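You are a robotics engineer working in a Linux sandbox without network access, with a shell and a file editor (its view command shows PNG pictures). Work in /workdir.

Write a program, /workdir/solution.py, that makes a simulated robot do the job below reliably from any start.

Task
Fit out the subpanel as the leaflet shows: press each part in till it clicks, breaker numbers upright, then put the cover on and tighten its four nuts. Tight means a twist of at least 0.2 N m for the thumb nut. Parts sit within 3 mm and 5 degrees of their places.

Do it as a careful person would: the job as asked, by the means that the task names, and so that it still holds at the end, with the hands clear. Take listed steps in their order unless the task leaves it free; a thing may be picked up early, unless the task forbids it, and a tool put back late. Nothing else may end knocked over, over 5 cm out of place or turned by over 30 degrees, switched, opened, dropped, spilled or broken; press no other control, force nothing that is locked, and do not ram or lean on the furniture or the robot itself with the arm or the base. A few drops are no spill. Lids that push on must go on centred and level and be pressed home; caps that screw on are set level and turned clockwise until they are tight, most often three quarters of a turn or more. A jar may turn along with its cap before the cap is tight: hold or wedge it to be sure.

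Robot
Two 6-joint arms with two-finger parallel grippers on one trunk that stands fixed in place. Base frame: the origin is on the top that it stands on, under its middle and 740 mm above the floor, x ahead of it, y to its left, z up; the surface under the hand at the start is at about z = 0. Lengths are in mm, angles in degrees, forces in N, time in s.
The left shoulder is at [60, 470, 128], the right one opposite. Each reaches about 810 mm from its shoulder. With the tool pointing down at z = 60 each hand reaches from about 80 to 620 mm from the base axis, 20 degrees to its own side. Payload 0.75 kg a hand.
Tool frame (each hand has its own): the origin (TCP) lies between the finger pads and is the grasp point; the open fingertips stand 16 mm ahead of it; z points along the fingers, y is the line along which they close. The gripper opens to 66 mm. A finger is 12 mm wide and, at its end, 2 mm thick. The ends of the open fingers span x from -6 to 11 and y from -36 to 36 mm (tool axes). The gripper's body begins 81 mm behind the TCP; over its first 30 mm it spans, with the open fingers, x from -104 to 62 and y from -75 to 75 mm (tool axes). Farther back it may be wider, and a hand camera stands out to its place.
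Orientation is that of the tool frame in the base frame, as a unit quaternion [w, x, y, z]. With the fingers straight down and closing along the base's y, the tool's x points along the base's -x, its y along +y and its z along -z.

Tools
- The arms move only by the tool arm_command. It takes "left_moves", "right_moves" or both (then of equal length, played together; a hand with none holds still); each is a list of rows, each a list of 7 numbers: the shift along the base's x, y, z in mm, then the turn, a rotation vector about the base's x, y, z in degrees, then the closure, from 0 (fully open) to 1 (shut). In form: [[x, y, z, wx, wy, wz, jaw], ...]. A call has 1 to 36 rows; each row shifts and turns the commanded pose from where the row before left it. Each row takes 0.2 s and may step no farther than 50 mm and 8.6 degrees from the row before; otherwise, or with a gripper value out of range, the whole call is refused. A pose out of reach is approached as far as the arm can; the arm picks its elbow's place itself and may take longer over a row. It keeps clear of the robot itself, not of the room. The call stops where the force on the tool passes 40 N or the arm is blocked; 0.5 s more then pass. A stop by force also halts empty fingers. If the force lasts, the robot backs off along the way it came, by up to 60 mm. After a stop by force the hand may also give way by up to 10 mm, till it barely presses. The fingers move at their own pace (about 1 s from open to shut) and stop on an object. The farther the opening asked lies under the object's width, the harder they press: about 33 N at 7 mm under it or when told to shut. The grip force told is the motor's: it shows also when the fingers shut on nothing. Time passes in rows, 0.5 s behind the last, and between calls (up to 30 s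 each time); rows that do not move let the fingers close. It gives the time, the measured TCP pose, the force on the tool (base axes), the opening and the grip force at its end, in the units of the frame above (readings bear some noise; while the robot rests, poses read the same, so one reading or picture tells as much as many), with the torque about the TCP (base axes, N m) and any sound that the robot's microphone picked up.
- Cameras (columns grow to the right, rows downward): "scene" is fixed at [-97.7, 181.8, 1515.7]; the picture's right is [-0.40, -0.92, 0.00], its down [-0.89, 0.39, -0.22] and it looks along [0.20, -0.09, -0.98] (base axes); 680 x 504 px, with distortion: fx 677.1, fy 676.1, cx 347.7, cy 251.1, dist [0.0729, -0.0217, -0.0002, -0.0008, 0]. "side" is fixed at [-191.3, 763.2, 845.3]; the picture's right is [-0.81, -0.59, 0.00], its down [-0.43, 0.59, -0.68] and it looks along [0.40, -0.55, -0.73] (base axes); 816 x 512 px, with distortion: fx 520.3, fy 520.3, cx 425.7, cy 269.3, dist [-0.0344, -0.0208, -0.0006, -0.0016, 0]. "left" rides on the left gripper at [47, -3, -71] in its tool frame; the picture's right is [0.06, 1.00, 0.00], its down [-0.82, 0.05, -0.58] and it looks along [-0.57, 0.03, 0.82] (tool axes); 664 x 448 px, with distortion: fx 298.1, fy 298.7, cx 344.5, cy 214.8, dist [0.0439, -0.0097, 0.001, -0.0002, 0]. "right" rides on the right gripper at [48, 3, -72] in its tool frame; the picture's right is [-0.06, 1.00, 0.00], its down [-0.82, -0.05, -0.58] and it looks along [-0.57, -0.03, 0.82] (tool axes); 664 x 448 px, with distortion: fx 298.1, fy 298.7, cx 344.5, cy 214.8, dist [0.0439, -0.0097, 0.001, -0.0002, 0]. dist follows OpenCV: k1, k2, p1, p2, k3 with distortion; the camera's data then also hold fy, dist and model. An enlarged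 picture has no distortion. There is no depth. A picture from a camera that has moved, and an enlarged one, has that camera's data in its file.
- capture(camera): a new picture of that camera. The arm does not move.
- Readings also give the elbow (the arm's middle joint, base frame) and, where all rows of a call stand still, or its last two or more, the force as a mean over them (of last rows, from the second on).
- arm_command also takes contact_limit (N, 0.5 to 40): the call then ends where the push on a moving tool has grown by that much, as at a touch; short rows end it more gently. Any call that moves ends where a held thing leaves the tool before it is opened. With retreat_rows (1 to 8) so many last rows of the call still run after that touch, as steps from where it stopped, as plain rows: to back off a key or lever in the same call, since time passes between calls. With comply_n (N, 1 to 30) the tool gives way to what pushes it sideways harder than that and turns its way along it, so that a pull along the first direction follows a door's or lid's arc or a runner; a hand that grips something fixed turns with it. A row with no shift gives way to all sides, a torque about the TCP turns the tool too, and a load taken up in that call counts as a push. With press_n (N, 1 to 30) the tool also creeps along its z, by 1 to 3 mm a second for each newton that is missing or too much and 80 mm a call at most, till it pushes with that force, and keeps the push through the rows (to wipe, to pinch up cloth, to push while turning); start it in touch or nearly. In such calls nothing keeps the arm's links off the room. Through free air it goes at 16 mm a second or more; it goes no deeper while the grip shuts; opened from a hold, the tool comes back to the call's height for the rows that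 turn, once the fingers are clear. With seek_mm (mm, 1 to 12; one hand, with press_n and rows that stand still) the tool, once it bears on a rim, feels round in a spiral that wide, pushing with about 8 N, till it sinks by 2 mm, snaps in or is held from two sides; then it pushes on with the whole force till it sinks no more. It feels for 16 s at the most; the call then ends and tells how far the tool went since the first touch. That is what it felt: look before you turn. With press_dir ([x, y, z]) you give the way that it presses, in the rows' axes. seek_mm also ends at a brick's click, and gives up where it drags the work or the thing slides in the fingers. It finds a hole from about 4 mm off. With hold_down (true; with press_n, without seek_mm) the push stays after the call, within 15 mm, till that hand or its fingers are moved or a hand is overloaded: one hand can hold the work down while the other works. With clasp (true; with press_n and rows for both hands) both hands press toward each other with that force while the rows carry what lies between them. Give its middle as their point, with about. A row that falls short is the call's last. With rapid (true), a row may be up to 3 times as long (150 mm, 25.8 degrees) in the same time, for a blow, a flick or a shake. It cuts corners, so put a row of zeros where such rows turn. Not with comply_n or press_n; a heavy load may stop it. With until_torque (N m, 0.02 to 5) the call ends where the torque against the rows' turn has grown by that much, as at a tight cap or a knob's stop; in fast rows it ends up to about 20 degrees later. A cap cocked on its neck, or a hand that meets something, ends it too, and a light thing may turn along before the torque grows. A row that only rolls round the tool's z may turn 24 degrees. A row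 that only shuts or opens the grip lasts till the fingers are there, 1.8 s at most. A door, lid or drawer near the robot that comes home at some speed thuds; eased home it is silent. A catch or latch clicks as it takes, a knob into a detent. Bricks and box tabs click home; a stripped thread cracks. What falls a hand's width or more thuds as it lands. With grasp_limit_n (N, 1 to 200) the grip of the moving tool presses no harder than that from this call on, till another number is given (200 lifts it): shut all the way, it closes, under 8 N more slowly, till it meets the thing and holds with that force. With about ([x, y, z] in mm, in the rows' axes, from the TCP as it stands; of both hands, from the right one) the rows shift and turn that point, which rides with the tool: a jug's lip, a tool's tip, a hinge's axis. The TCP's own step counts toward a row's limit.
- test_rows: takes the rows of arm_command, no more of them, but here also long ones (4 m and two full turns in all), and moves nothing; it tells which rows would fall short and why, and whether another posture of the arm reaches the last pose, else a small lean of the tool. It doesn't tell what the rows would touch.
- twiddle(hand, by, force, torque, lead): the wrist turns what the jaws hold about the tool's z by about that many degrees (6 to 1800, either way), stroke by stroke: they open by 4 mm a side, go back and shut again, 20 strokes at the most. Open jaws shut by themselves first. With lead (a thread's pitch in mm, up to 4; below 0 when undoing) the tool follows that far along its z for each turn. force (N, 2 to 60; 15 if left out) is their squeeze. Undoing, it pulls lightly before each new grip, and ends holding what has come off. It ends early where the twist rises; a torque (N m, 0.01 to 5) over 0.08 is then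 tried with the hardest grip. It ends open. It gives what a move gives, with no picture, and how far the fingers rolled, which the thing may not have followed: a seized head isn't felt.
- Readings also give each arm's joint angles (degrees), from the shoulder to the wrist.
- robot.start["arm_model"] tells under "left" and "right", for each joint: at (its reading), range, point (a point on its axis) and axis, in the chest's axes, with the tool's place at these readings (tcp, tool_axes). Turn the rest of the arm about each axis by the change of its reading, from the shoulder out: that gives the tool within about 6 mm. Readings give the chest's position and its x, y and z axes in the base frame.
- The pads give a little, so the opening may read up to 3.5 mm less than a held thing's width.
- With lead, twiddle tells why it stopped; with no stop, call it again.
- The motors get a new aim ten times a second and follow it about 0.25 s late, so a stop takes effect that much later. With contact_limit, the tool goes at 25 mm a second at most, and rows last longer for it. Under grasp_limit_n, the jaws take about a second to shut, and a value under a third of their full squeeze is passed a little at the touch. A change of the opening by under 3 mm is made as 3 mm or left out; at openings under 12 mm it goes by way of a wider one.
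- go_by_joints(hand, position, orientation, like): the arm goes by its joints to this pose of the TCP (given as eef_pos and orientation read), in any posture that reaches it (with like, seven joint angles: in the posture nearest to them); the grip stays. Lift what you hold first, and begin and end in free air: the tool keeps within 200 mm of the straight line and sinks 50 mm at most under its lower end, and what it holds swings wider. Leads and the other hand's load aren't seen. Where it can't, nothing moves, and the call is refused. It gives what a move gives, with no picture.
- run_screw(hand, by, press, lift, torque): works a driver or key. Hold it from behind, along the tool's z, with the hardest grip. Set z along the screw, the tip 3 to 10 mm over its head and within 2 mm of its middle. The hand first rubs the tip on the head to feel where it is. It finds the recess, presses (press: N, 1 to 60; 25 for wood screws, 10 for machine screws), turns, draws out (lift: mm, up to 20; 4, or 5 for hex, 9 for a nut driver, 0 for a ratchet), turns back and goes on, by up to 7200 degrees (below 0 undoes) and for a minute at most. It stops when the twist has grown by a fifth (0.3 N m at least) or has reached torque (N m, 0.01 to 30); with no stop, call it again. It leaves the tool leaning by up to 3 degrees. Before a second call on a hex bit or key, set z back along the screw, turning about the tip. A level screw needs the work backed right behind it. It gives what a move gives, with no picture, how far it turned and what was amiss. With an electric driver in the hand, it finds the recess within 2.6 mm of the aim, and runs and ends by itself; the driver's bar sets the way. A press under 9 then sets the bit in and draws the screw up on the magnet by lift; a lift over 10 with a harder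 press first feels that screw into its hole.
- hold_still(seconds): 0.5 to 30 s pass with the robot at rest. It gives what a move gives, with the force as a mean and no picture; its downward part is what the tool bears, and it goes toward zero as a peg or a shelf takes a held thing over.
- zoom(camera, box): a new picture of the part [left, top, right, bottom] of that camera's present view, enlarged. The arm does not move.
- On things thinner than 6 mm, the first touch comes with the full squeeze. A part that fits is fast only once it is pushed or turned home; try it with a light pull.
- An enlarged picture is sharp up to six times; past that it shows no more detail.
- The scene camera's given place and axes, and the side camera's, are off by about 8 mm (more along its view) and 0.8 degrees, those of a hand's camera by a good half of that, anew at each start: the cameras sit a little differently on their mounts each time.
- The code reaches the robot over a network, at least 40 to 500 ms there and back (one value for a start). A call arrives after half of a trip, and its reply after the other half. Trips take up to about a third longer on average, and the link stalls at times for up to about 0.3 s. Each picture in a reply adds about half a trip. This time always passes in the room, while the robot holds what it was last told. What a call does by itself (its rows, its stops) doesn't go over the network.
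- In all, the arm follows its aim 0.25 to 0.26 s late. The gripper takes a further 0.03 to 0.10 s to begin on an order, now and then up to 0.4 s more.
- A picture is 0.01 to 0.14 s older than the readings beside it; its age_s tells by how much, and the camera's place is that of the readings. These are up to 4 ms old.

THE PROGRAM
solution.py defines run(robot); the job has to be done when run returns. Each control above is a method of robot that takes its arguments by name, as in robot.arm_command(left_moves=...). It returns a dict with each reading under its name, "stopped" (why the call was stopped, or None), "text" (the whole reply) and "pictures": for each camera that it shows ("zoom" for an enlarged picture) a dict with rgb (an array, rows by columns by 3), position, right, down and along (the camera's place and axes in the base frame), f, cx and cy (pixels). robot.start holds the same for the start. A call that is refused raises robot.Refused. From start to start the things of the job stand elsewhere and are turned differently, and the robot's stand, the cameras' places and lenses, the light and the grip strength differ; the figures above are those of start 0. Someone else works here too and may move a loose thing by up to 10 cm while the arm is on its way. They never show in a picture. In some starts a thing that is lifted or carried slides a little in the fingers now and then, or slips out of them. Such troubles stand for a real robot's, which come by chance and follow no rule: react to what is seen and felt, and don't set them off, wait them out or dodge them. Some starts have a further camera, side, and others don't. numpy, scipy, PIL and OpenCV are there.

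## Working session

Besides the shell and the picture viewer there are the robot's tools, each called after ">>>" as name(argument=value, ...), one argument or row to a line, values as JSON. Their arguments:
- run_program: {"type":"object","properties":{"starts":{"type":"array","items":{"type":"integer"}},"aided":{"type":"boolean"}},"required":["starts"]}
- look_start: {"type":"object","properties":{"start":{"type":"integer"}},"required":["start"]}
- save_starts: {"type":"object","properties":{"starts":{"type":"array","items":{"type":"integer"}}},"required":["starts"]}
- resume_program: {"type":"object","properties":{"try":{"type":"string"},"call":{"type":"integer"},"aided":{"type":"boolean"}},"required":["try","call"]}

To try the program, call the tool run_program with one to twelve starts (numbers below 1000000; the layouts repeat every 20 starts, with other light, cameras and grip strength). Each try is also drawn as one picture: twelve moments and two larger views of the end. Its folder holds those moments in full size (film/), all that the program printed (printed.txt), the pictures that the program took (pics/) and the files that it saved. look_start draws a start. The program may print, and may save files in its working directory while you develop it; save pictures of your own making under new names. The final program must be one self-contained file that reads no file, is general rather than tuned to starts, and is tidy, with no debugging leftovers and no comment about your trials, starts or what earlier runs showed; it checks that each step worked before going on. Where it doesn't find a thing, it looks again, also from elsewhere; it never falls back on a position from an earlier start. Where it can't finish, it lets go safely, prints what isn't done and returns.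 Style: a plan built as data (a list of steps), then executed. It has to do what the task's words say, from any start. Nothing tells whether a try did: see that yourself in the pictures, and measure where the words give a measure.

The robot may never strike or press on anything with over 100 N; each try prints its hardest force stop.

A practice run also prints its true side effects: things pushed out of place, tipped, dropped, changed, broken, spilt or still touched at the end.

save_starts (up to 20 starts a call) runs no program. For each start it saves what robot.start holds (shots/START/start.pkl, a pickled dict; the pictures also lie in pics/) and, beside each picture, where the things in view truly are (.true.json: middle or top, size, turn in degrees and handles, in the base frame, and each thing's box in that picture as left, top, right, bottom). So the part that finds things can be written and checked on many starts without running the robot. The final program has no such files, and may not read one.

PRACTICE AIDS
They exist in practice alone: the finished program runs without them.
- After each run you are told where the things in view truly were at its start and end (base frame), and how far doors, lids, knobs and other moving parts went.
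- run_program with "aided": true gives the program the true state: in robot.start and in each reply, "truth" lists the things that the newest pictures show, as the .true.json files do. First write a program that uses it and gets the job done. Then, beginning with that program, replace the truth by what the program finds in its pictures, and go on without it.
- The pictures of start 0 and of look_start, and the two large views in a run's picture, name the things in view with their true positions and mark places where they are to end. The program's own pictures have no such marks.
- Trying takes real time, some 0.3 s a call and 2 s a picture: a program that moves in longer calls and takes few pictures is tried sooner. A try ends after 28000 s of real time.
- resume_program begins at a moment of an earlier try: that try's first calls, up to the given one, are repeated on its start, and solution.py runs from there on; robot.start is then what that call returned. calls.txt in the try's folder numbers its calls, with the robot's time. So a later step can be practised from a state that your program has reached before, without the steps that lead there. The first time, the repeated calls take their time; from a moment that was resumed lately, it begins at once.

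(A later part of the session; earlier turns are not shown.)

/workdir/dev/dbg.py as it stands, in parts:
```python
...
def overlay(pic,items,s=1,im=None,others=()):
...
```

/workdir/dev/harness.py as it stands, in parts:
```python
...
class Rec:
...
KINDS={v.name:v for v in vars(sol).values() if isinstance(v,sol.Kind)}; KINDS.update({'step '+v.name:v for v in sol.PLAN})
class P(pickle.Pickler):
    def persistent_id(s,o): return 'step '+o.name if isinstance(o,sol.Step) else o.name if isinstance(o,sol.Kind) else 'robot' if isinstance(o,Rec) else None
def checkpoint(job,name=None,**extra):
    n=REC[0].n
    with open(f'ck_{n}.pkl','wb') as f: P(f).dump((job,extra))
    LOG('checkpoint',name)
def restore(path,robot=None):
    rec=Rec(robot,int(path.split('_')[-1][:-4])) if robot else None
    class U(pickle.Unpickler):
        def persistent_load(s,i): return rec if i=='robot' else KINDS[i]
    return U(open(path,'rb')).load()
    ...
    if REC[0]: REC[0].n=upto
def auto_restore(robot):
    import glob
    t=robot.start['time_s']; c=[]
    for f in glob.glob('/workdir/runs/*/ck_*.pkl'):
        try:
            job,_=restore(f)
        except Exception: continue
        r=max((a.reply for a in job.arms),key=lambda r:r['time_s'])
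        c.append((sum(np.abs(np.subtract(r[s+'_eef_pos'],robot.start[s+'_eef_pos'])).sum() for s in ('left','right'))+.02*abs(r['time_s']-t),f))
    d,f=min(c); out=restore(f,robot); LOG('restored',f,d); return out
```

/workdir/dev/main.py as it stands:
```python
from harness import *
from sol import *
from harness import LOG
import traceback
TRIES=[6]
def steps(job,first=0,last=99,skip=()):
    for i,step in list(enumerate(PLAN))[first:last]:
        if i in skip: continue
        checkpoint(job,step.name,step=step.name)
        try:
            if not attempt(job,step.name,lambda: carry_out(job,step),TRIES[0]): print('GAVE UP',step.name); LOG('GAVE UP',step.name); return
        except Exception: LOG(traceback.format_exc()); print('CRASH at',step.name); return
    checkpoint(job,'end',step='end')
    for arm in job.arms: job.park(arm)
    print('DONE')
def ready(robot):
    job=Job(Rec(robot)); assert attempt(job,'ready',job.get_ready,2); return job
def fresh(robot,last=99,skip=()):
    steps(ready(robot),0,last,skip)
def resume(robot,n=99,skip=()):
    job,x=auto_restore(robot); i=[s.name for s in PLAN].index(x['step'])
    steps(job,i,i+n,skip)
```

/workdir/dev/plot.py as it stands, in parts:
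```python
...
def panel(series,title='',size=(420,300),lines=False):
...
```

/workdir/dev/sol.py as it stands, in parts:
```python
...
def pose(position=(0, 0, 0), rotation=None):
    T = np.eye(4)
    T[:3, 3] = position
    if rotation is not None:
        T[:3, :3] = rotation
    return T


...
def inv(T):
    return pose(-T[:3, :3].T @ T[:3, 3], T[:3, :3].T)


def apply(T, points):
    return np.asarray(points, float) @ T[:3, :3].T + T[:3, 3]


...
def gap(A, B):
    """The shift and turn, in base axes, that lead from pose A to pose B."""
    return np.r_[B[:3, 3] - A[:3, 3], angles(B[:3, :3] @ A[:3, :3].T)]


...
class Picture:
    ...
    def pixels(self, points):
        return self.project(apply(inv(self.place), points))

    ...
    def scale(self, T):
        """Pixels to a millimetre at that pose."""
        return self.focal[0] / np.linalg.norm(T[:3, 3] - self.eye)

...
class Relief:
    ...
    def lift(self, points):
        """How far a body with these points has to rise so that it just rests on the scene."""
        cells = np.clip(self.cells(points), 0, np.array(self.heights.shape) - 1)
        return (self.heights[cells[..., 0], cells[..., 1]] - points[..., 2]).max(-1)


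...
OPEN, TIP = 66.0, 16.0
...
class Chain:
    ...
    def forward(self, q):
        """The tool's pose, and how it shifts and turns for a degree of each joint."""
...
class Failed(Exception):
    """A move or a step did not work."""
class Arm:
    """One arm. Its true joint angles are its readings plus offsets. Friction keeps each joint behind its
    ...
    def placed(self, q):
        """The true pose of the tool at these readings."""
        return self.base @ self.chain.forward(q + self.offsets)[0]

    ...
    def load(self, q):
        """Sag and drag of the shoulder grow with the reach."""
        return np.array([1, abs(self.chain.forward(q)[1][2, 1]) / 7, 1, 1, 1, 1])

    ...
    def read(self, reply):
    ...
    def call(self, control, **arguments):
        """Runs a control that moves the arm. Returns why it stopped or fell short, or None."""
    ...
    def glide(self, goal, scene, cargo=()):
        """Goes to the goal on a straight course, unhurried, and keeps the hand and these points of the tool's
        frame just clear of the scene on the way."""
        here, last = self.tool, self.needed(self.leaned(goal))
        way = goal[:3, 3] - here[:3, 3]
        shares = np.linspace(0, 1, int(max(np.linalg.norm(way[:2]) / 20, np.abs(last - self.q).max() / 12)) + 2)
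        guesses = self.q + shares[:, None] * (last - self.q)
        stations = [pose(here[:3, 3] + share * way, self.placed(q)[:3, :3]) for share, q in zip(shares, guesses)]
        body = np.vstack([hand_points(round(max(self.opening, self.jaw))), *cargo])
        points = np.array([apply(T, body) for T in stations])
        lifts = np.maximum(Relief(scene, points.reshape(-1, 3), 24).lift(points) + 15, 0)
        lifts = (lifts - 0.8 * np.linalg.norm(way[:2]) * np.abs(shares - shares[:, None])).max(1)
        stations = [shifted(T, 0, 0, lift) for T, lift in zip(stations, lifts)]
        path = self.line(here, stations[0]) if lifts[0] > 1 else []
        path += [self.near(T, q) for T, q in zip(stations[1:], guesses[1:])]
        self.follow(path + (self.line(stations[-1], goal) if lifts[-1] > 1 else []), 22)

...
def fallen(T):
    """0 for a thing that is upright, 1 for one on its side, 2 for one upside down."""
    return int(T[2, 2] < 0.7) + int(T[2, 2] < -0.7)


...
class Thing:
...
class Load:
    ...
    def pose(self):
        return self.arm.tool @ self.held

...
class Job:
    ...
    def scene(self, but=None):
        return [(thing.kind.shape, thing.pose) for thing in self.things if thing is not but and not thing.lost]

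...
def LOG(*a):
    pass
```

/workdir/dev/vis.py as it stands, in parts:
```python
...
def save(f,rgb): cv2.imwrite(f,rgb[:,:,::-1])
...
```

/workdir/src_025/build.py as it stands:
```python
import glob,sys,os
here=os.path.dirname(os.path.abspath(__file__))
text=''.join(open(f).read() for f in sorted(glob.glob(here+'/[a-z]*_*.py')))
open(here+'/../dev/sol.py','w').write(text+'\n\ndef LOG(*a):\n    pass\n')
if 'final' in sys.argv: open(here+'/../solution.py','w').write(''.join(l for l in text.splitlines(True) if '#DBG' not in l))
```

```bash
cd /workdir; grep -v "settle\|stock\|view\|lower\|press" runs/026_start11/log.txt | cut -c1-220 | tail -42; grep "fingers\|calib\|align" -A2 runs/026_start4/log.txt | grep -v "view\|stock"| cut -c1-200
```

```text
#4 reset [ 0.02 -0.39 -1.21 -0.12  0.18 -0.02] [-1.61 -1.81  2.19  0.22 -0.02 -0.01]
#23 fingers left 0.98 [-1.92 -1.88  6.39 -0.05  0.07 -0.29]
#24 calib [282.14  98.88   1.69] [[ 0.   -0.13  0.07 -0.16  2.07 -0.02  0.    0.03 -0.07  0.09  0.05  0.03 -0.   -0.    0.13 -0.   -0.   -0.  ]
 [-0.   -0.   -0.   -0.    0.   -0.    0.    0.    0.   -0.    0.   -0.   -0.   -0.    0.   -0.    0.   -0.  ]] [0.07]
#36 calib [282.75 100.94   0.23] [[ 0.   -0.07  0.21 -0.73  2.01 -1.52  0.25 -0.11 -0.11  0.03 -0.06 -0.12  0.    0.    1.2  -0.2   0.24  0.  ]
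 [-0.    0.   -0.    0.    0.   -0.    0.   -0.    0.    0.    0.    0.    0.   -0.    0.    0.    0.   -0.  ]] [1.08 1.6  1.83 1.94 0.97 0.93 1.15]
#39 fingers right 0.99 [-0.93  2.64  6.33 -0.6  -0.24  0.22]
#40 calib [281.12  99.72  -0.03] [[ 0.26 -0.05  0.2  -0.73  2.01 -1.52  0.25 -0.1  -0.12  0.03 -0.06 -0.12  0.04 -0.13  1.19 -0.2   0.23 -0.  ]
 [ 2.99  0.4  -0.18 -5.54 -1.05 -1.73  0.1   0.02  0.01 -0.1  -0.07 -0.13 -0.04  0.13  0.03 -0.03 -0.05  0.  ]] [1.07 1.61 1.92 1.95 0.95 0.94 1.17 0.13]
#52 calib [286.76 100.55   0.88] [[-0.56  0.03  0.06 -0.7   2.05 -1.43  0.21  0.12 -0.27  0.04 -0.07 -0.11  0.06 -1.98  0.9  -0.18  0.22  0.  ]
 [ 2.52  0.43 -0.   -6.07 -1.57 -3.18  0.1   1.18 -1.13  0.34  0.08 -0.04 -0.06  1.98  0.3  -0.06  0.03  0.  ]] [1.02 2.   2.78 2.09 0.92 0.9  1.28 2.   1.19 1.35 0.85 2.55 2.84 1.6 ]
#53 align 0.71 [-16.88  -4.96  12.65   0.61   0.36   1.83]
#53 checkpoint bushing 1
#53 route bushing right False tilt 0.26 0.0 2.1 [ 455.19 -173.    -46.67] [128.  28. -75.]
#55 spot bushing 0.95 0.91 [ 0.32 -1.73 -0.59  0.01 -0.01  0.  ]
#58 gripped bushing 30.7 [ 1.21 -0.32  1.77  0.12  0.34  0.27]
#59 standing 0.76 [-0.13 -0.86 -0.   -0.    0.    0.  ] [-0.23  0.09 -1.5  -1.46  0.41  0.  ]
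#61 hold bushing 0.71 2.51 [-0.08  2.08 -0.11 -1.02 -0.16  0.01]
#63 put [129.36  28.79   1.61   0.1    0.17 -75.07] 1.57 [-0.3 -1.8  8.1]
#67 route bushing left True tilt 0.26 2.61 5.5 [129.4   29.95 -75.05] [203.61 174.27 -89.12]
#70 spot bushing 0.96 0.9 [0.35 0.19 0.04 0.02 0.   0.  ]
#73 gripped bushing 28.6 [ 0.36  1.58  0.19 -0.35  0.01 -0.23]
#74 standing 0.66 [ 0.    0.35 -0.01 -0.    0.   -0.  ] [-0.02  0.14 -0.51 -0.42  0.02 -0.  ]
#76 hold bushing 0.86 0.21 [ 0.03 -0.04  0.14  0.13 -0.11  0.  ]
#81 >> arm_command None ['heard: snap']
#84 checkpoint bushing 2
#84 route bushing right True tilt 0.26 0.0 5.43 [ 503.41 -232.43  -54.82] [204.77  99.28 -89.12]
#87 spot bushing 0.95 0.92 [ 0.32 -1.88 -0.57  0.02  0.01 -0.  ]
#90 gripped bushing 0.0 [ 1.29 -0.23  0.06 -0.01 -0.    0.02]
#90 FAILED bushing 2 the fingers missed the bushing
#93 checkpoint failed
#108 lost ['bushing']
#108 lead bushing 0.57 [ 524.6  -141.89    7.34]
#114 inspect bushing [(0.84, 0), (0.83, 0), (0.58, 2), (0.83, 0), (0.83, 0), (0.85, 0), (0.87, 0), (0.85, 0), (0.58, 2), (0.36, 2), (0.37, 2), (0.37, 1)]
#114 found [ 524.6  -142.57    9.94] [ 0.02 -0.02  1.  ] [ 0.84  0.53 -0.  ] True
#114 route bushing right True tilt 0.26 0.1 5.43 [ 384.11 -111.74  -77.57] [204.77  99.28 -89.12]
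#116 spot bushing 0.99 0.91 [-0.03 -1.27 -0.24 -0.    0.01  0.  ]
#120 gripped bushing 30.7 [ 0.14  0.52  1.4   0.19 -0.27  0.02]
#121 standing 0.95 [-0.23  0.04 -0.01  0.   -0.    0.  ] [ 0.04  0.16 -0.93 -0.49 -0.1   0.  ]
#123 hold bushing 0.88 0.33 [-0.03  0.24 -0.12  0.56  0.06  0.  ]
#129 >> arm_command None ['heard: snap']
#132 checkpoint end
#23 fingers left 0.95 [-1.44 -1.68 14.28  0.02 -0.02  0.25]
#24 calib [291.98 108.41   0.24] [[ 0.   -0.04 -0.01 -3.2   0.3  -0.05  0.    0.01 -0.01 -0.02  0.06  0.04 -0.   -0.    0.03  0.01 -0.01  0.  ]
 [ 0.   -0.   -0.   -0.   -0.   -0.    0.    0.    0.   -0.    0.   -0.   -0.    0.    0.   -0.   -0.   -0.  ]] [0.03]
--
#36 calib [298.74 108.2    1.29] [[ 0.    0.37 -0.23 -4.01 -0.14  1.08  0.05  0.19 -0.3   0.21 -0.02 -0.06  0.    0.    1.01 -0.21  0.3  -0.  ]
 [ 0.    0.   -0.   -0.   -0.    0.    0.   -0.    0.    0.   -0.   -0.   -0.    0.   -0.   -0.    0.    0.  ]] [3.4  0.73 1.53 1.51 0.86 1.17 1.18]
#39 fingers right 0.99 [ 0.25  2.63  5.63 -0.17 -0.17  0.13]
#40 calib [289.72 102.22  -0.13] [[ 1.42  0.38 -0.24 -4.01 -0.14  1.08  0.05  0.2  -0.31  0.21 -0.02 -0.06 -0.01 -0.14  1.   -0.21  0.3  -0.  ]
 [ 0.89  0.43 -0.26 -0.92 -1.28 -0.35  0.08  0.04  0.06 -0.02 -0.02 -0.06  0.01  0.14  0.03 -0.02 -0.01  0.  ]] [3.39 0.73 1.55 1.52 0.84 1.17 1.19 0.12]
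--
#52 calib [292.06 102.23   0.27] [[ 1.08  0.42 -0.33 -3.99 -0.11  1.14  0.02  0.32 -0.39  0.21 -0.03 -0.05 -0.01 -1.18  0.8  -0.2   0.29 -0.  ]
 [ 0.56  0.46  0.01 -0.93 -1.59 -0.96  0.3   1.26 -1.1   0.26  0.09 -0.08  0.01  1.18  0.5  -0.04 -0.14  0.  ]] [3.34 0.98 1.49 1.62 0.67 1.23 1.24 2.71 1.56 0.75 0.7  1.08 1.43 0.88]
#53 align 0.79 [  8.83 -17.16  -9.4   -0.43  -0.03   0.56]
```

```bash
cd /workdir; sed -i 's/\.lift(points) + 15, 0)\n        lifts = /X/' src/d_arm.py; python - <<'EOF'
s=open('/workdir/src/d_arm.py').read()
s=s.replace("24).lift(points) + 15, 0)","24).lift(points) + 22, 0)")
open('/workdir/src/d_arm.py','w').write(s)
EOF
python src/build.py
cat > dev/drops.py <<'EOF'
"""dev only: drops each part once on purpose, and draws what the search makes of it."""
from harness import *
import sol, dbg, vis
from sol import *
from harness import LOG
STATE={'armed':False,'job':None,'rng':None,'seat':None,'modes':None}
_send=Arm.send; _glide=Arm.glide; _inspect=Job.inspect; _close=Job.close_views; _over=Job.overview
def glide(self,goal,scene,cargo=()):
    job=STATE['job']
    STATE['now']=bool(STATE['armed'] and len(cargo) and np.linalg.norm((goal@job.load.held)[:2,3]-STATE['seat'][:2,3])<15)
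    try: return _glide(self,goal,scene,cargo)
    finally: STATE['now']=False
def send(self,aims,**o):
    if not STATE.get('now'): return _send(self,aims,**o)
    job,rng=STATE['job'],STATE['rng']; STATE['now']=STATE['armed']=False
    P=np.array([(inv(job.panel.pose)@self.placed(q)@job.load.held)[:3,3] for q in aims])
    out=np.maximum(np.abs(P[:,0])-118,np.abs(P[:,1])-148)
    mode=rng.choice(STATE['modes'])
    wall=int(np.argmax(out<0))
    k={'wall':wall-1+rng.integers(-1,1),'in':rng.integers(wall,max(len(aims)-3,wall+1)),'any':rng.integers(2,len(aims)-2)}[mode]
    k=int(np.clip(k,1,len(aims)-3)); LOG('DROP',job.load.thing.kind.name,mode,P[k+1])
    _send(self,aims[:k][:-1][:max(k-3,0)]) if k>33 else None
    first=max(k-3,0) if k>33 else 0
    part=aims[first:k+3]; poses=[self.chain.forward(q)[0] for q in [self.aim,*part]]
    rows=[[*map(float,gap(a,b)),1.0 if i+first<k else max(0,1-(self.holding+10)/OPEN)] for i,(a,b) in enumerate(zip(poses,poses[1:]))]
    self.aim=part[-1]; self.holding=0.0; self.jaw=min(self.opening+10,OPEN)
    self.call(self.robot.arm_command,**{self.side+'_moves':rows})
    raise Failed('dropped on purpose')
LAST={}
def close_views(self,point):
    LAST['pics']=_close(self,point); return LAST['pics']
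def slim(pics):
    for p in pics: p.blurred={}
    return pics
def overview(self):
    pics=_over(self)
    if self.first_pictures:
        slim(self.first_pictures)
        with open(f'look_{REC[0].n}.pkl','wb') as f: P(f).dump((self,pics))
    return pics
def sheet(thing,pics,others,title,ok):
    ims=[]
    for p in pics:
        c=apply(thing.pose,thing.kind.shape.centre); r=int(np.clip(thing.kind.shape.radius*p.scale(pose(c))*1.3,50,300)); 
        im=dbg.overlay(p,[(thing.kind.shape,thing.pose)],2,others=others); u=np.clip(p.pixels(c),0,p.size).astype(int)*2+600
        im=cv2.resize(cv2.copyMakeBorder(im,600,600,600,600,0)[u[1]-2*r:u[1]+2*r,u[0]-2*r:u[0]+2*r],(200,200),interpolation=cv2.INTER_AREA); ims.append(im)
    while len(ims)<3: ims.append(np.zeros((200,200,3),np.uint8))
    im=np.hstack(ims); cv2.putText(im,title,(3,14),0,.5,(0,255,0) if ok else (255,0,0),2); return im
def inspect(self,thing,guesses):
    old=thing.pose; ok=_inspect(self,thing,guesses); n=REC[0].n
    with open(f'insp_{n}.pkl','wb') as f: P(f).dump((thing.kind,guesses,self.scene(thing),slim(LAST['pics']),thing.pose,ok))
    shown=Thing(thing.kind,thing.pose if ok else guesses[0])
    vis.save(f'insp_{n:04d}.png',sheet(shown,LAST['pics'],self.scene(thing),f'{os.getcwd().split("_")[-1]} #{n} {thing.kind.name} f{fallen(shown.pose)}',ok))
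    return ok
Arm.send,Arm.glide,Job.inspect,Job.close_views,Job.overview=send,glide,inspect,close_views,overview
def arm_for(job,step,seed,modes=('wall','wall','in','any')):
    STATE.update(armed=True,job=job,rng=np.random.default_rng(seed),seat=job.panel.pose@step.seat,modes=modes)
EOF
python - <<'EOF'
s=open('/workdir/dev/main.py').read()
s=s.replace("TRIES=[6]","import drops\nTRIES=[6]; DROP=set()")
s=s.replace("        try:\n","        if i in DROP: drops.arm_for(job,step,int(abs(job.panel.pose[0,3])*1000)+i)\n        try:\n",1)
open('/workdir/dev/main.py','w').write(s)
s=open('/workdir/dev/harness.py').read()
s=s.replace("    with open(f'ck_{n}.pkl'","    for p in job.first_pictures: p.blurred={}\n    with open(f'ck_{n}.pkl'")
s=s.replace("    def persistent_id(s,o): return ","    def persistent_id(s,o): return 'shape '+SHAPES[id(o)] if id(o) in SHAPES else ")
s=s.replace("class P(","SHAPES={id(v.shape):k for k,v in KINDS.items() if isinstance(v,sol.Kind)}; KINDS.update({'shape '+k:KINDS[k].shape for k in SHAPES.values()})\nclass P(")
s=s.replace("for f in glob.glob('/workdir/runs/*/ck_*.pkl'):","for f in glob.glob(FROM[0]+'/ck_*.pkl'):").replace("def auto_restore","FROM=['/workdir/runs/0[2-9][0-9]*']\ndef auto_restore")
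s=s.replace("def restore(path,robot=None):\n    rec=Rec(robot,int(path.split('_')[-1][:-4])) if robot else None","def restore(path,robot=None):\n    rec=Rec(robot,int(path.split('_')[-1][:-4])) if robot else None")
open('/workdir/dev/harness.py','w').write(s)
EOF
cat > solution.py <<'EOF'
import sys; sys.path.insert(0,'/workdir/dev')
import main
def run(robot):
    main.TRIES[0]=4
    main.DROP.update(range(19))
    main.fresh(robot,10,skip=(2,))
EOF
df -h /workdir | tail -1; du -sh runs; ls -la runs/026_start11/*.pkl
```

```text
/dev/vda        252G  3.6G   78G   5% /
1.9G	runs
-rw-r--r-- 1 agent agent 84660164 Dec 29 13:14 runs/026_start11/ck_132.pkl
-rw-r--r-- 1 agent agent 84657909 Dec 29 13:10 runs/026_start11/ck_53.pkl
-rw-r--r-- 1 agent agent 84658923 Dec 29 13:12 runs/026_start11/ck_84.pkl
-rw-r--r-- 1 agent agent 84659237 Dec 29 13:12 runs/026_start11/ck_93.pkl
-rw-r--r-- 1 agent agent   214713 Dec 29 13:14 runs/026_start11/replies.pkl
```

>>> run_program(
  starts=[10,12,13,14],
)

```text
start 10: the program ran to its end; ended at 2111 s after 744 calls; force stops 0; side effects: none; picture: runs/027_start10/film.png
truly, at the start (base frame, mm): panel cover middle [316.0, 433.0, 13.0], turned -81.0 degrees; cable bushing middle [450.0, -141.0, 11.0], turned -88.0 degrees; cable bushing middle [508.0, -258.0, 11.0], turned -96.0 degrees; cable bushing middle [514.0, -320.0, 11.0], turned -77.0 degrees; neutral bar middle [264.0, -301.0, 13.0], turned -16.0 degrees; ground bar middle [372.0, -403.0, 13.0], turned -14.0 degrees; lug cover middle [460.0, -345.0, 12.0], turned -83.0 degrees; lug cover middle [585.0, -343.0, 12.0], turned -53.0 degrees; double breaker middle [380.0, -297.0, 35.0], turned -76.0 degrees; red breaker middle [140.0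, -317.0, 35.0], turned -63.0 degrees; blue breaker middle [379.0, -214.0, 35.0], turned -94.0 degrees; yellow breaker middle [152.0, -83.0, 35.0], turned -88.0 degrees; red breaker middle [172.0, -146.0, 35.0], turned -106.0 degrees; red breaker middle [182.0, -220.0, 35.0], turned -77.0 degrees; blue breaker middle [373.0, -157.0, 35.0], turned -111.0 degrees; thumb nut middle [535.0, 292.0, 8.0], turned -93.0 degrees
truly, at the end (base frame, mm): panel cover middle [316.0, 433.0, 13.0], turned -81.0 degrees; cable bushing middle [450.0, -141.0, 11.0], turned -88.0 degrees; cable bushing middle [258.0, 125.0, 16.0], turned 79.0 degrees; cable bushing middle [131.0, 75.0, 15.0], turned 29.0 degrees; neutral bar middle [264.0, -301.0, 13.0], turned -16.0 degrees; ground bar middle [372.0, -403.0, 13.0], turned -14.0 degrees; lug cover middle [460.0, -345.0, 12.0], turned -83.0 degrees; lug cover middle [585.0, -343.0, 12.0], turned -53.0 degrees; double breaker middle [380.0, -297.0, 35.0], turned -76.0 degrees; red breaker middle [140.0, -317.0, 35.0], turned -63.0 degrees; blue breaker middle [379.0, -214.0, 35.0], turned -94.0 degrees; yellow breaker middle [152.0, -83.0, 35.0], turned -88.0 degrees; red breaker middle [172.0, -146.0, 35.0], turned -106.0 degrees; red breaker middle [182.0, -220.0, 35.0], turned -77.0 degrees; blue breaker middle [373.0, -157.0, 35.0], turned -111.0 degrees; thumb nut middle [535.0, 292.0, 8.0], turned -93.0 degrees
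bushing 1: dropped on purpose
bushing 1: the bushing is not where it was put
bushing 1: the fingers missed the bushing
bushing 2: the fingers can't get at the bushing
bushing 2: the fingers can't get at the bushing
bushing 2: the fingers can't get at the bushing
bushing 2: the fingers can't get at the bushing
GAVE UP bushing 2

start 12: the program ran to its end; ended at 1906 s after 684 calls; force stops 0; side effects: none; picture: runs/027_start12/film.png
truly, at the start (base frame, mm): panel cover middle [319.0, 413.0, 13.0], turned -77.0 degrees; cable bushing middle [541.0, -161.0, 11.0], turned -115.0 degrees; cable bushing middle [463.0, -161.0, 11.0], turned -81.0 degrees; cable bushing middle [557.0, -224.0, 11.0], turned -85.0 degrees; neutral bar middle [226.0, -303.0, 13.0], turned 7.0 degrees; ground bar middle [265.0, -389.0, 13.0], turned 18.0 degrees; lug cover middle [512.0, -290.0, 12.0], turned -75.0 degrees; lug cover middle [457.0, -287.0, 12.0], turned -67.0 degrees; double breaker middle [366.0, -281.0, 35.0], turned -92.0 degrees; red breaker middle [136.0, -309.0, 35.0], turned -55.0 degrees; blue breaker middle [376.0, -213.0, 35.0], turned -101.0 degrees; yellow breaker middle [227.0, -149.0, 35.0], turned -95.0 degrees; red breaker middle [123.0, -145.0, 35.0], turned -100.0 degrees; red breaker middle [269.0, -247.0, 35.0], turned -100.0 degrees; blue breaker middle [355.0, -152.0, 35.0], turned -83.0 degrees; thumb nut middle [502.0, 224.0, 8.0], turned -96.0 degrees
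truly, at the end (base frame, mm): panel cover middle [319.0, 413.0, 13.0], turned -77.0 degrees; cable bushing middle [453.0, -409.0, 11.0], turned -68.0 degrees; cable bushing middle [258.0, 125.0, 16.0], turned -5.0 degrees; cable bushing middle [519.0, -139.0, 14.0], turned -73.0 degrees; neutral bar middle [226.0, -303.0, 13.0], turned 7.0 degrees; ground bar middle [265.0, -389.0, 13.0], turned 18.0 degrees; lug cover middle [512.0, -290.0, 12.0], turned -75.0 degrees; lug cover middle [457.0, -287.0, 12.0], turned -67.0 degrees; double breaker middle [366.0, -281.0, 35.0], turned -92.0 degrees; red breaker middle [136.0, -309.0, 35.0], turned -55.0 degrees; blue breaker middle [376.0, -213.0, 35.0], turned -101.0 degrees; yellow breaker middle [227.0, -149.0, 35.0], turned -95.0 degrees; red breaker middle [123.0, -145.0, 35.0], turned -100.0 degrees; red breaker middle [269.0, -247.0, 35.0], turned -100.0 degrees; blue breaker middle [355.0, -152.0, 35.0], turned -83.0 degrees; thumb nut middle [502.0, 224.0, 8.0], turned -96.0 degrees
bushing 1: dropped on purpose
bushing 2: the fingers missed the bushing
bushing 2: dropped on purpose
bushing 2: the bushing is not where it was put
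bushing 2: right hand out of reach, approached as far as the arm can: row 2 (row 2: joint 2 at its end (1 is at the shoulder); short by 11.0 mm and 1.0 degrees)
while letting go: the right arm can't reach [ 469. -406.  128.]
while letting go: the right arm can't reach [ 470. -409.  129.]
while letting go: the right arm can't reach [ 472. -411.  129.]
GAVE UP bushing 2

start 13: the program ran to its end; ended at 953 s after 472 calls; force stops 0; side effects: none; picture: runs/027_start13/film.png
truly, at the start (base frame, mm): panel cover middle [306.0, 506.0, 13.0], turned -85.0 degrees; cable bushing middle [499.0, -16.0, 11.0], turned -84.0 degrees; cable bushing middle [476.0, -78.0, 11.0], turned -57.0 degrees; cable bushing middle [554.0, -136.0, 11.0], turned -112.0 degrees; neutral bar middle [136.0, -267.0, 13.0], turned -1.0 degrees; ground bar middle [241.0, -266.0, 13.0], turned -37.0 degrees; lug cover middle [525.0, -190.0, 12.0], turned -60.0 degrees; lug cover middle [385.0, -323.0, 12.0], turned -90.0 degrees; double breaker middle [368.0, -214.0, 35.0], turned -98.0 degrees; red breaker middle [133.0, -117.0, 35.0], turned -73.0 degrees; blue breaker middle [349.0, -121.0, 35.0], turned -119.0 degrees; yellow breaker middle [226.0, -45.0, 35.0], turned -117.0 degrees; red breaker middle [263.0, -193.0, 35.0], turned -88.0 degrees; red breaker middle [232.0, -124.0, 35.0], turned -102.0 degrees; blue breaker middle [353.0, -51.0, 35.0], turned -86.0 degrees; thumb nut middle [502.0, 368.0, 8.0], turned -95.0 degrees
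truly, at the end (base frame, mm): panel cover middle [306.0, 506.0, 13.0], turned -85.0 degrees; cable bushing middle [499.0, -16.0, 11.0], turned -84.0 degrees; cable bushing middle [258.0, 225.0, 16.0], turned 113.0 degrees; cable bushing middle [258.0, 150.0, 16.0], turned -12.0 degrees; neutral bar middle [416.0, 236.0, 27.0], turned -90.0 degrees; ground bar middle [416.0, 64.0, 27.0], turned 90.0 degrees; lug cover middle [111.0, -94.0, 12.0], turned -45.0 degrees; lug cover middle [385.0, -323.0, 12.0], turned -90.0 degrees; double breaker middle [368.0, -214.0, 35.0], turned -98.0 degrees; red breaker middle [133.0, -117.0, 35.0], turned -73.0 degrees; blue breaker middle [349.0, -121.0, 35.0], turned -119.0 degrees; yellow breaker middle [226.0, -45.0, 35.0], turned -116.0 degrees; red breaker middle [263.0, -193.0, 35.0], turned -88.0 degrees; red breaker middle [232.0, -124.0, 35.0], turned -102.0 degrees; blue breaker middle [353.0, -51.0, 35.0], turned -86.0 degrees; thumb nut middle [502.0, 368.0, 8.0], turned -95.0 degrees
bushing 1: dropped on purpose
bushing 2: dropped on purpose
neutral bar: dropped on purpose
ground bar: the fingers missed the ground bar
ground bar: dropped on purpose
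lug cover 1: dropped on purpose
lug cover 1: the fingers can't get at the lug cover
lug cover 1: the fingers can't get at the lug cover
lug cover 1: the fingers can't get at the lug cover
GAVE UP lug cover 1

start 14: the program ran to its end; ended at 3088 s after 1111 calls; force stops 0; side effects: none; picture: runs/027_start14/film.png
truly, at the start (base frame, mm): panel cover middle [287.0, 436.0, 13.0], turned -96.0 degrees; cable bushing middle [436.0, -118.0, 11.0], turned -97.0 degrees; cable bushing middle [426.0, -189.0, 11.0], turned -72.0 degrees; cable bushing middle [421.0, -248.0, 11.0], turned -104.0 degrees; neutral bar middle [182.0, -364.0, 13.0], turned 32.0 degrees; ground bar middle [297.0, -333.0, 13.0], turned -21.0 degrees; lug cover middle [409.0, -298.0, 12.0], turned -101.0 degrees; lug cover middle [453.0, -351.0, 12.0], turned -57.0 degrees; double breaker middle [309.0, -238.0, 35.0], turned -96.0 degrees; red breaker middle [198.0, -283.0, 35.0], turned -92.0 degrees; blue breaker middle [297.0, -156.0, 35.0], turned -96.0 degrees; yellow breaker middle [203.0, -114.0, 35.0], turned -96.0 degrees; red breaker middle [89.0, -134.0, 35.0], turned -122.0 degrees; red breaker middle [203.0, -217.0, 35.0], turned -72.0 degrees; blue breaker middle [300.0, -99.0, 35.0], turned -84.0 degrees; thumb nut middle [540.0, 289.0, 8.0], turned -91.0 degrees
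truly, at the end (base frame, mm): panel cover middle [287.0, 436.0, 13.0], turned -96.0 degrees; cable bushing middle [208.0, 175.0, 16.0], turned -170.0 degrees; cable bushing middle [426.0, -189.0, 11.0], turned -72.0 degrees; cable bushing middle [25.0, 103.0, 14.0], turned 12.0 degrees; neutral bar middle [182.0, -364.0, 13.0], turned 32.0 degrees; ground bar middle [297.0, -333.0, 13.0], turned -21.0 degrees; lug cover middle [409.0, -298.0, 12.0], turned -101.0 degrees; lug cover middle [453.0, -351.0, 12.0], turned -57.0 degrees; double breaker middle [309.0, -238.0, 35.0], turned -96.0 degrees; red breaker middle [198.0, -283.0, 35.0], turned -92.0 degrees; blue breaker middle [297.0, -156.0, 35.0], turned -96.0 degrees; yellow breaker middle [203.0, -114.0, 35.0], turned -96.0 degrees; red breaker middle [89.0, -134.0, 35.0], turned -122.0 degrees; red breaker middle [203.0, -217.0, 35.0], turned -72.0 degrees; blue breaker middle [300.0, -99.0, 35.0], turned -84.0 degrees; thumb nut middle [540.0, 289.0, 8.0], turned -91.0 degrees
bushing 1: dropped on purpose
bushing 1: the bushing is not where it was
bushing 1: the bushing is not where it was
bushing 2: the bushing is not where it was
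bushing 2: the bushing is not where it was
bushing 2: the bushing is not where it was
bushing 2: the bushing is not where it was
GAVE UP bushing 2
```

```bash
cd /workdir && ls && wc -l src/*.py dev/*.py && df -h . | tail -1
```

```text
dev
pics
runs
shots
solution.py
src
src_025
start0
    15 src/a0_head.py
   382 src/a_geo.py
   113 src/b_models.py
     5 src/build.py
   225 src/c_find.py
   358 src/d_arm.py
   196 src/e_ways.py
   556 src/f_job.py
    54 src/z_plan.py
    20 dev/base.py
    13 dev/cal2.py
    24 dev/cal_fing.py
    21 dev/cal_kin.py
    41 dev/cal_kin2.py
    22 dev/cal_panel.py
    31 dev/cal_parts.py
     6 dev/crop.py
    11 dev/dbg.py
    57 dev/drops.py
   292 dev/geo.py
    63 dev/harness.py
    34 dev/kin.py
    24 dev/main.py
   119 dev/models.py
    11 dev/pic.py
    16 dev/plot.py
    16 dev/showq.py
  1903 dev/sol.py
  1487 dev/sol_025.py
    31 dev/t_col.py
    16 dev/t_false.py
    21 dev/t_find.py
    34 dev/t_lead.py
    10 dev/t_lead2.py
    19 dev/t_path.py
    15 dev/t_route.py
    22 dev/t_stiff.py
    22 dev/t_stop.py
    32 dev/vis.py
  6337 total
/dev/vda        252G  5.3G   76G   7% /
```

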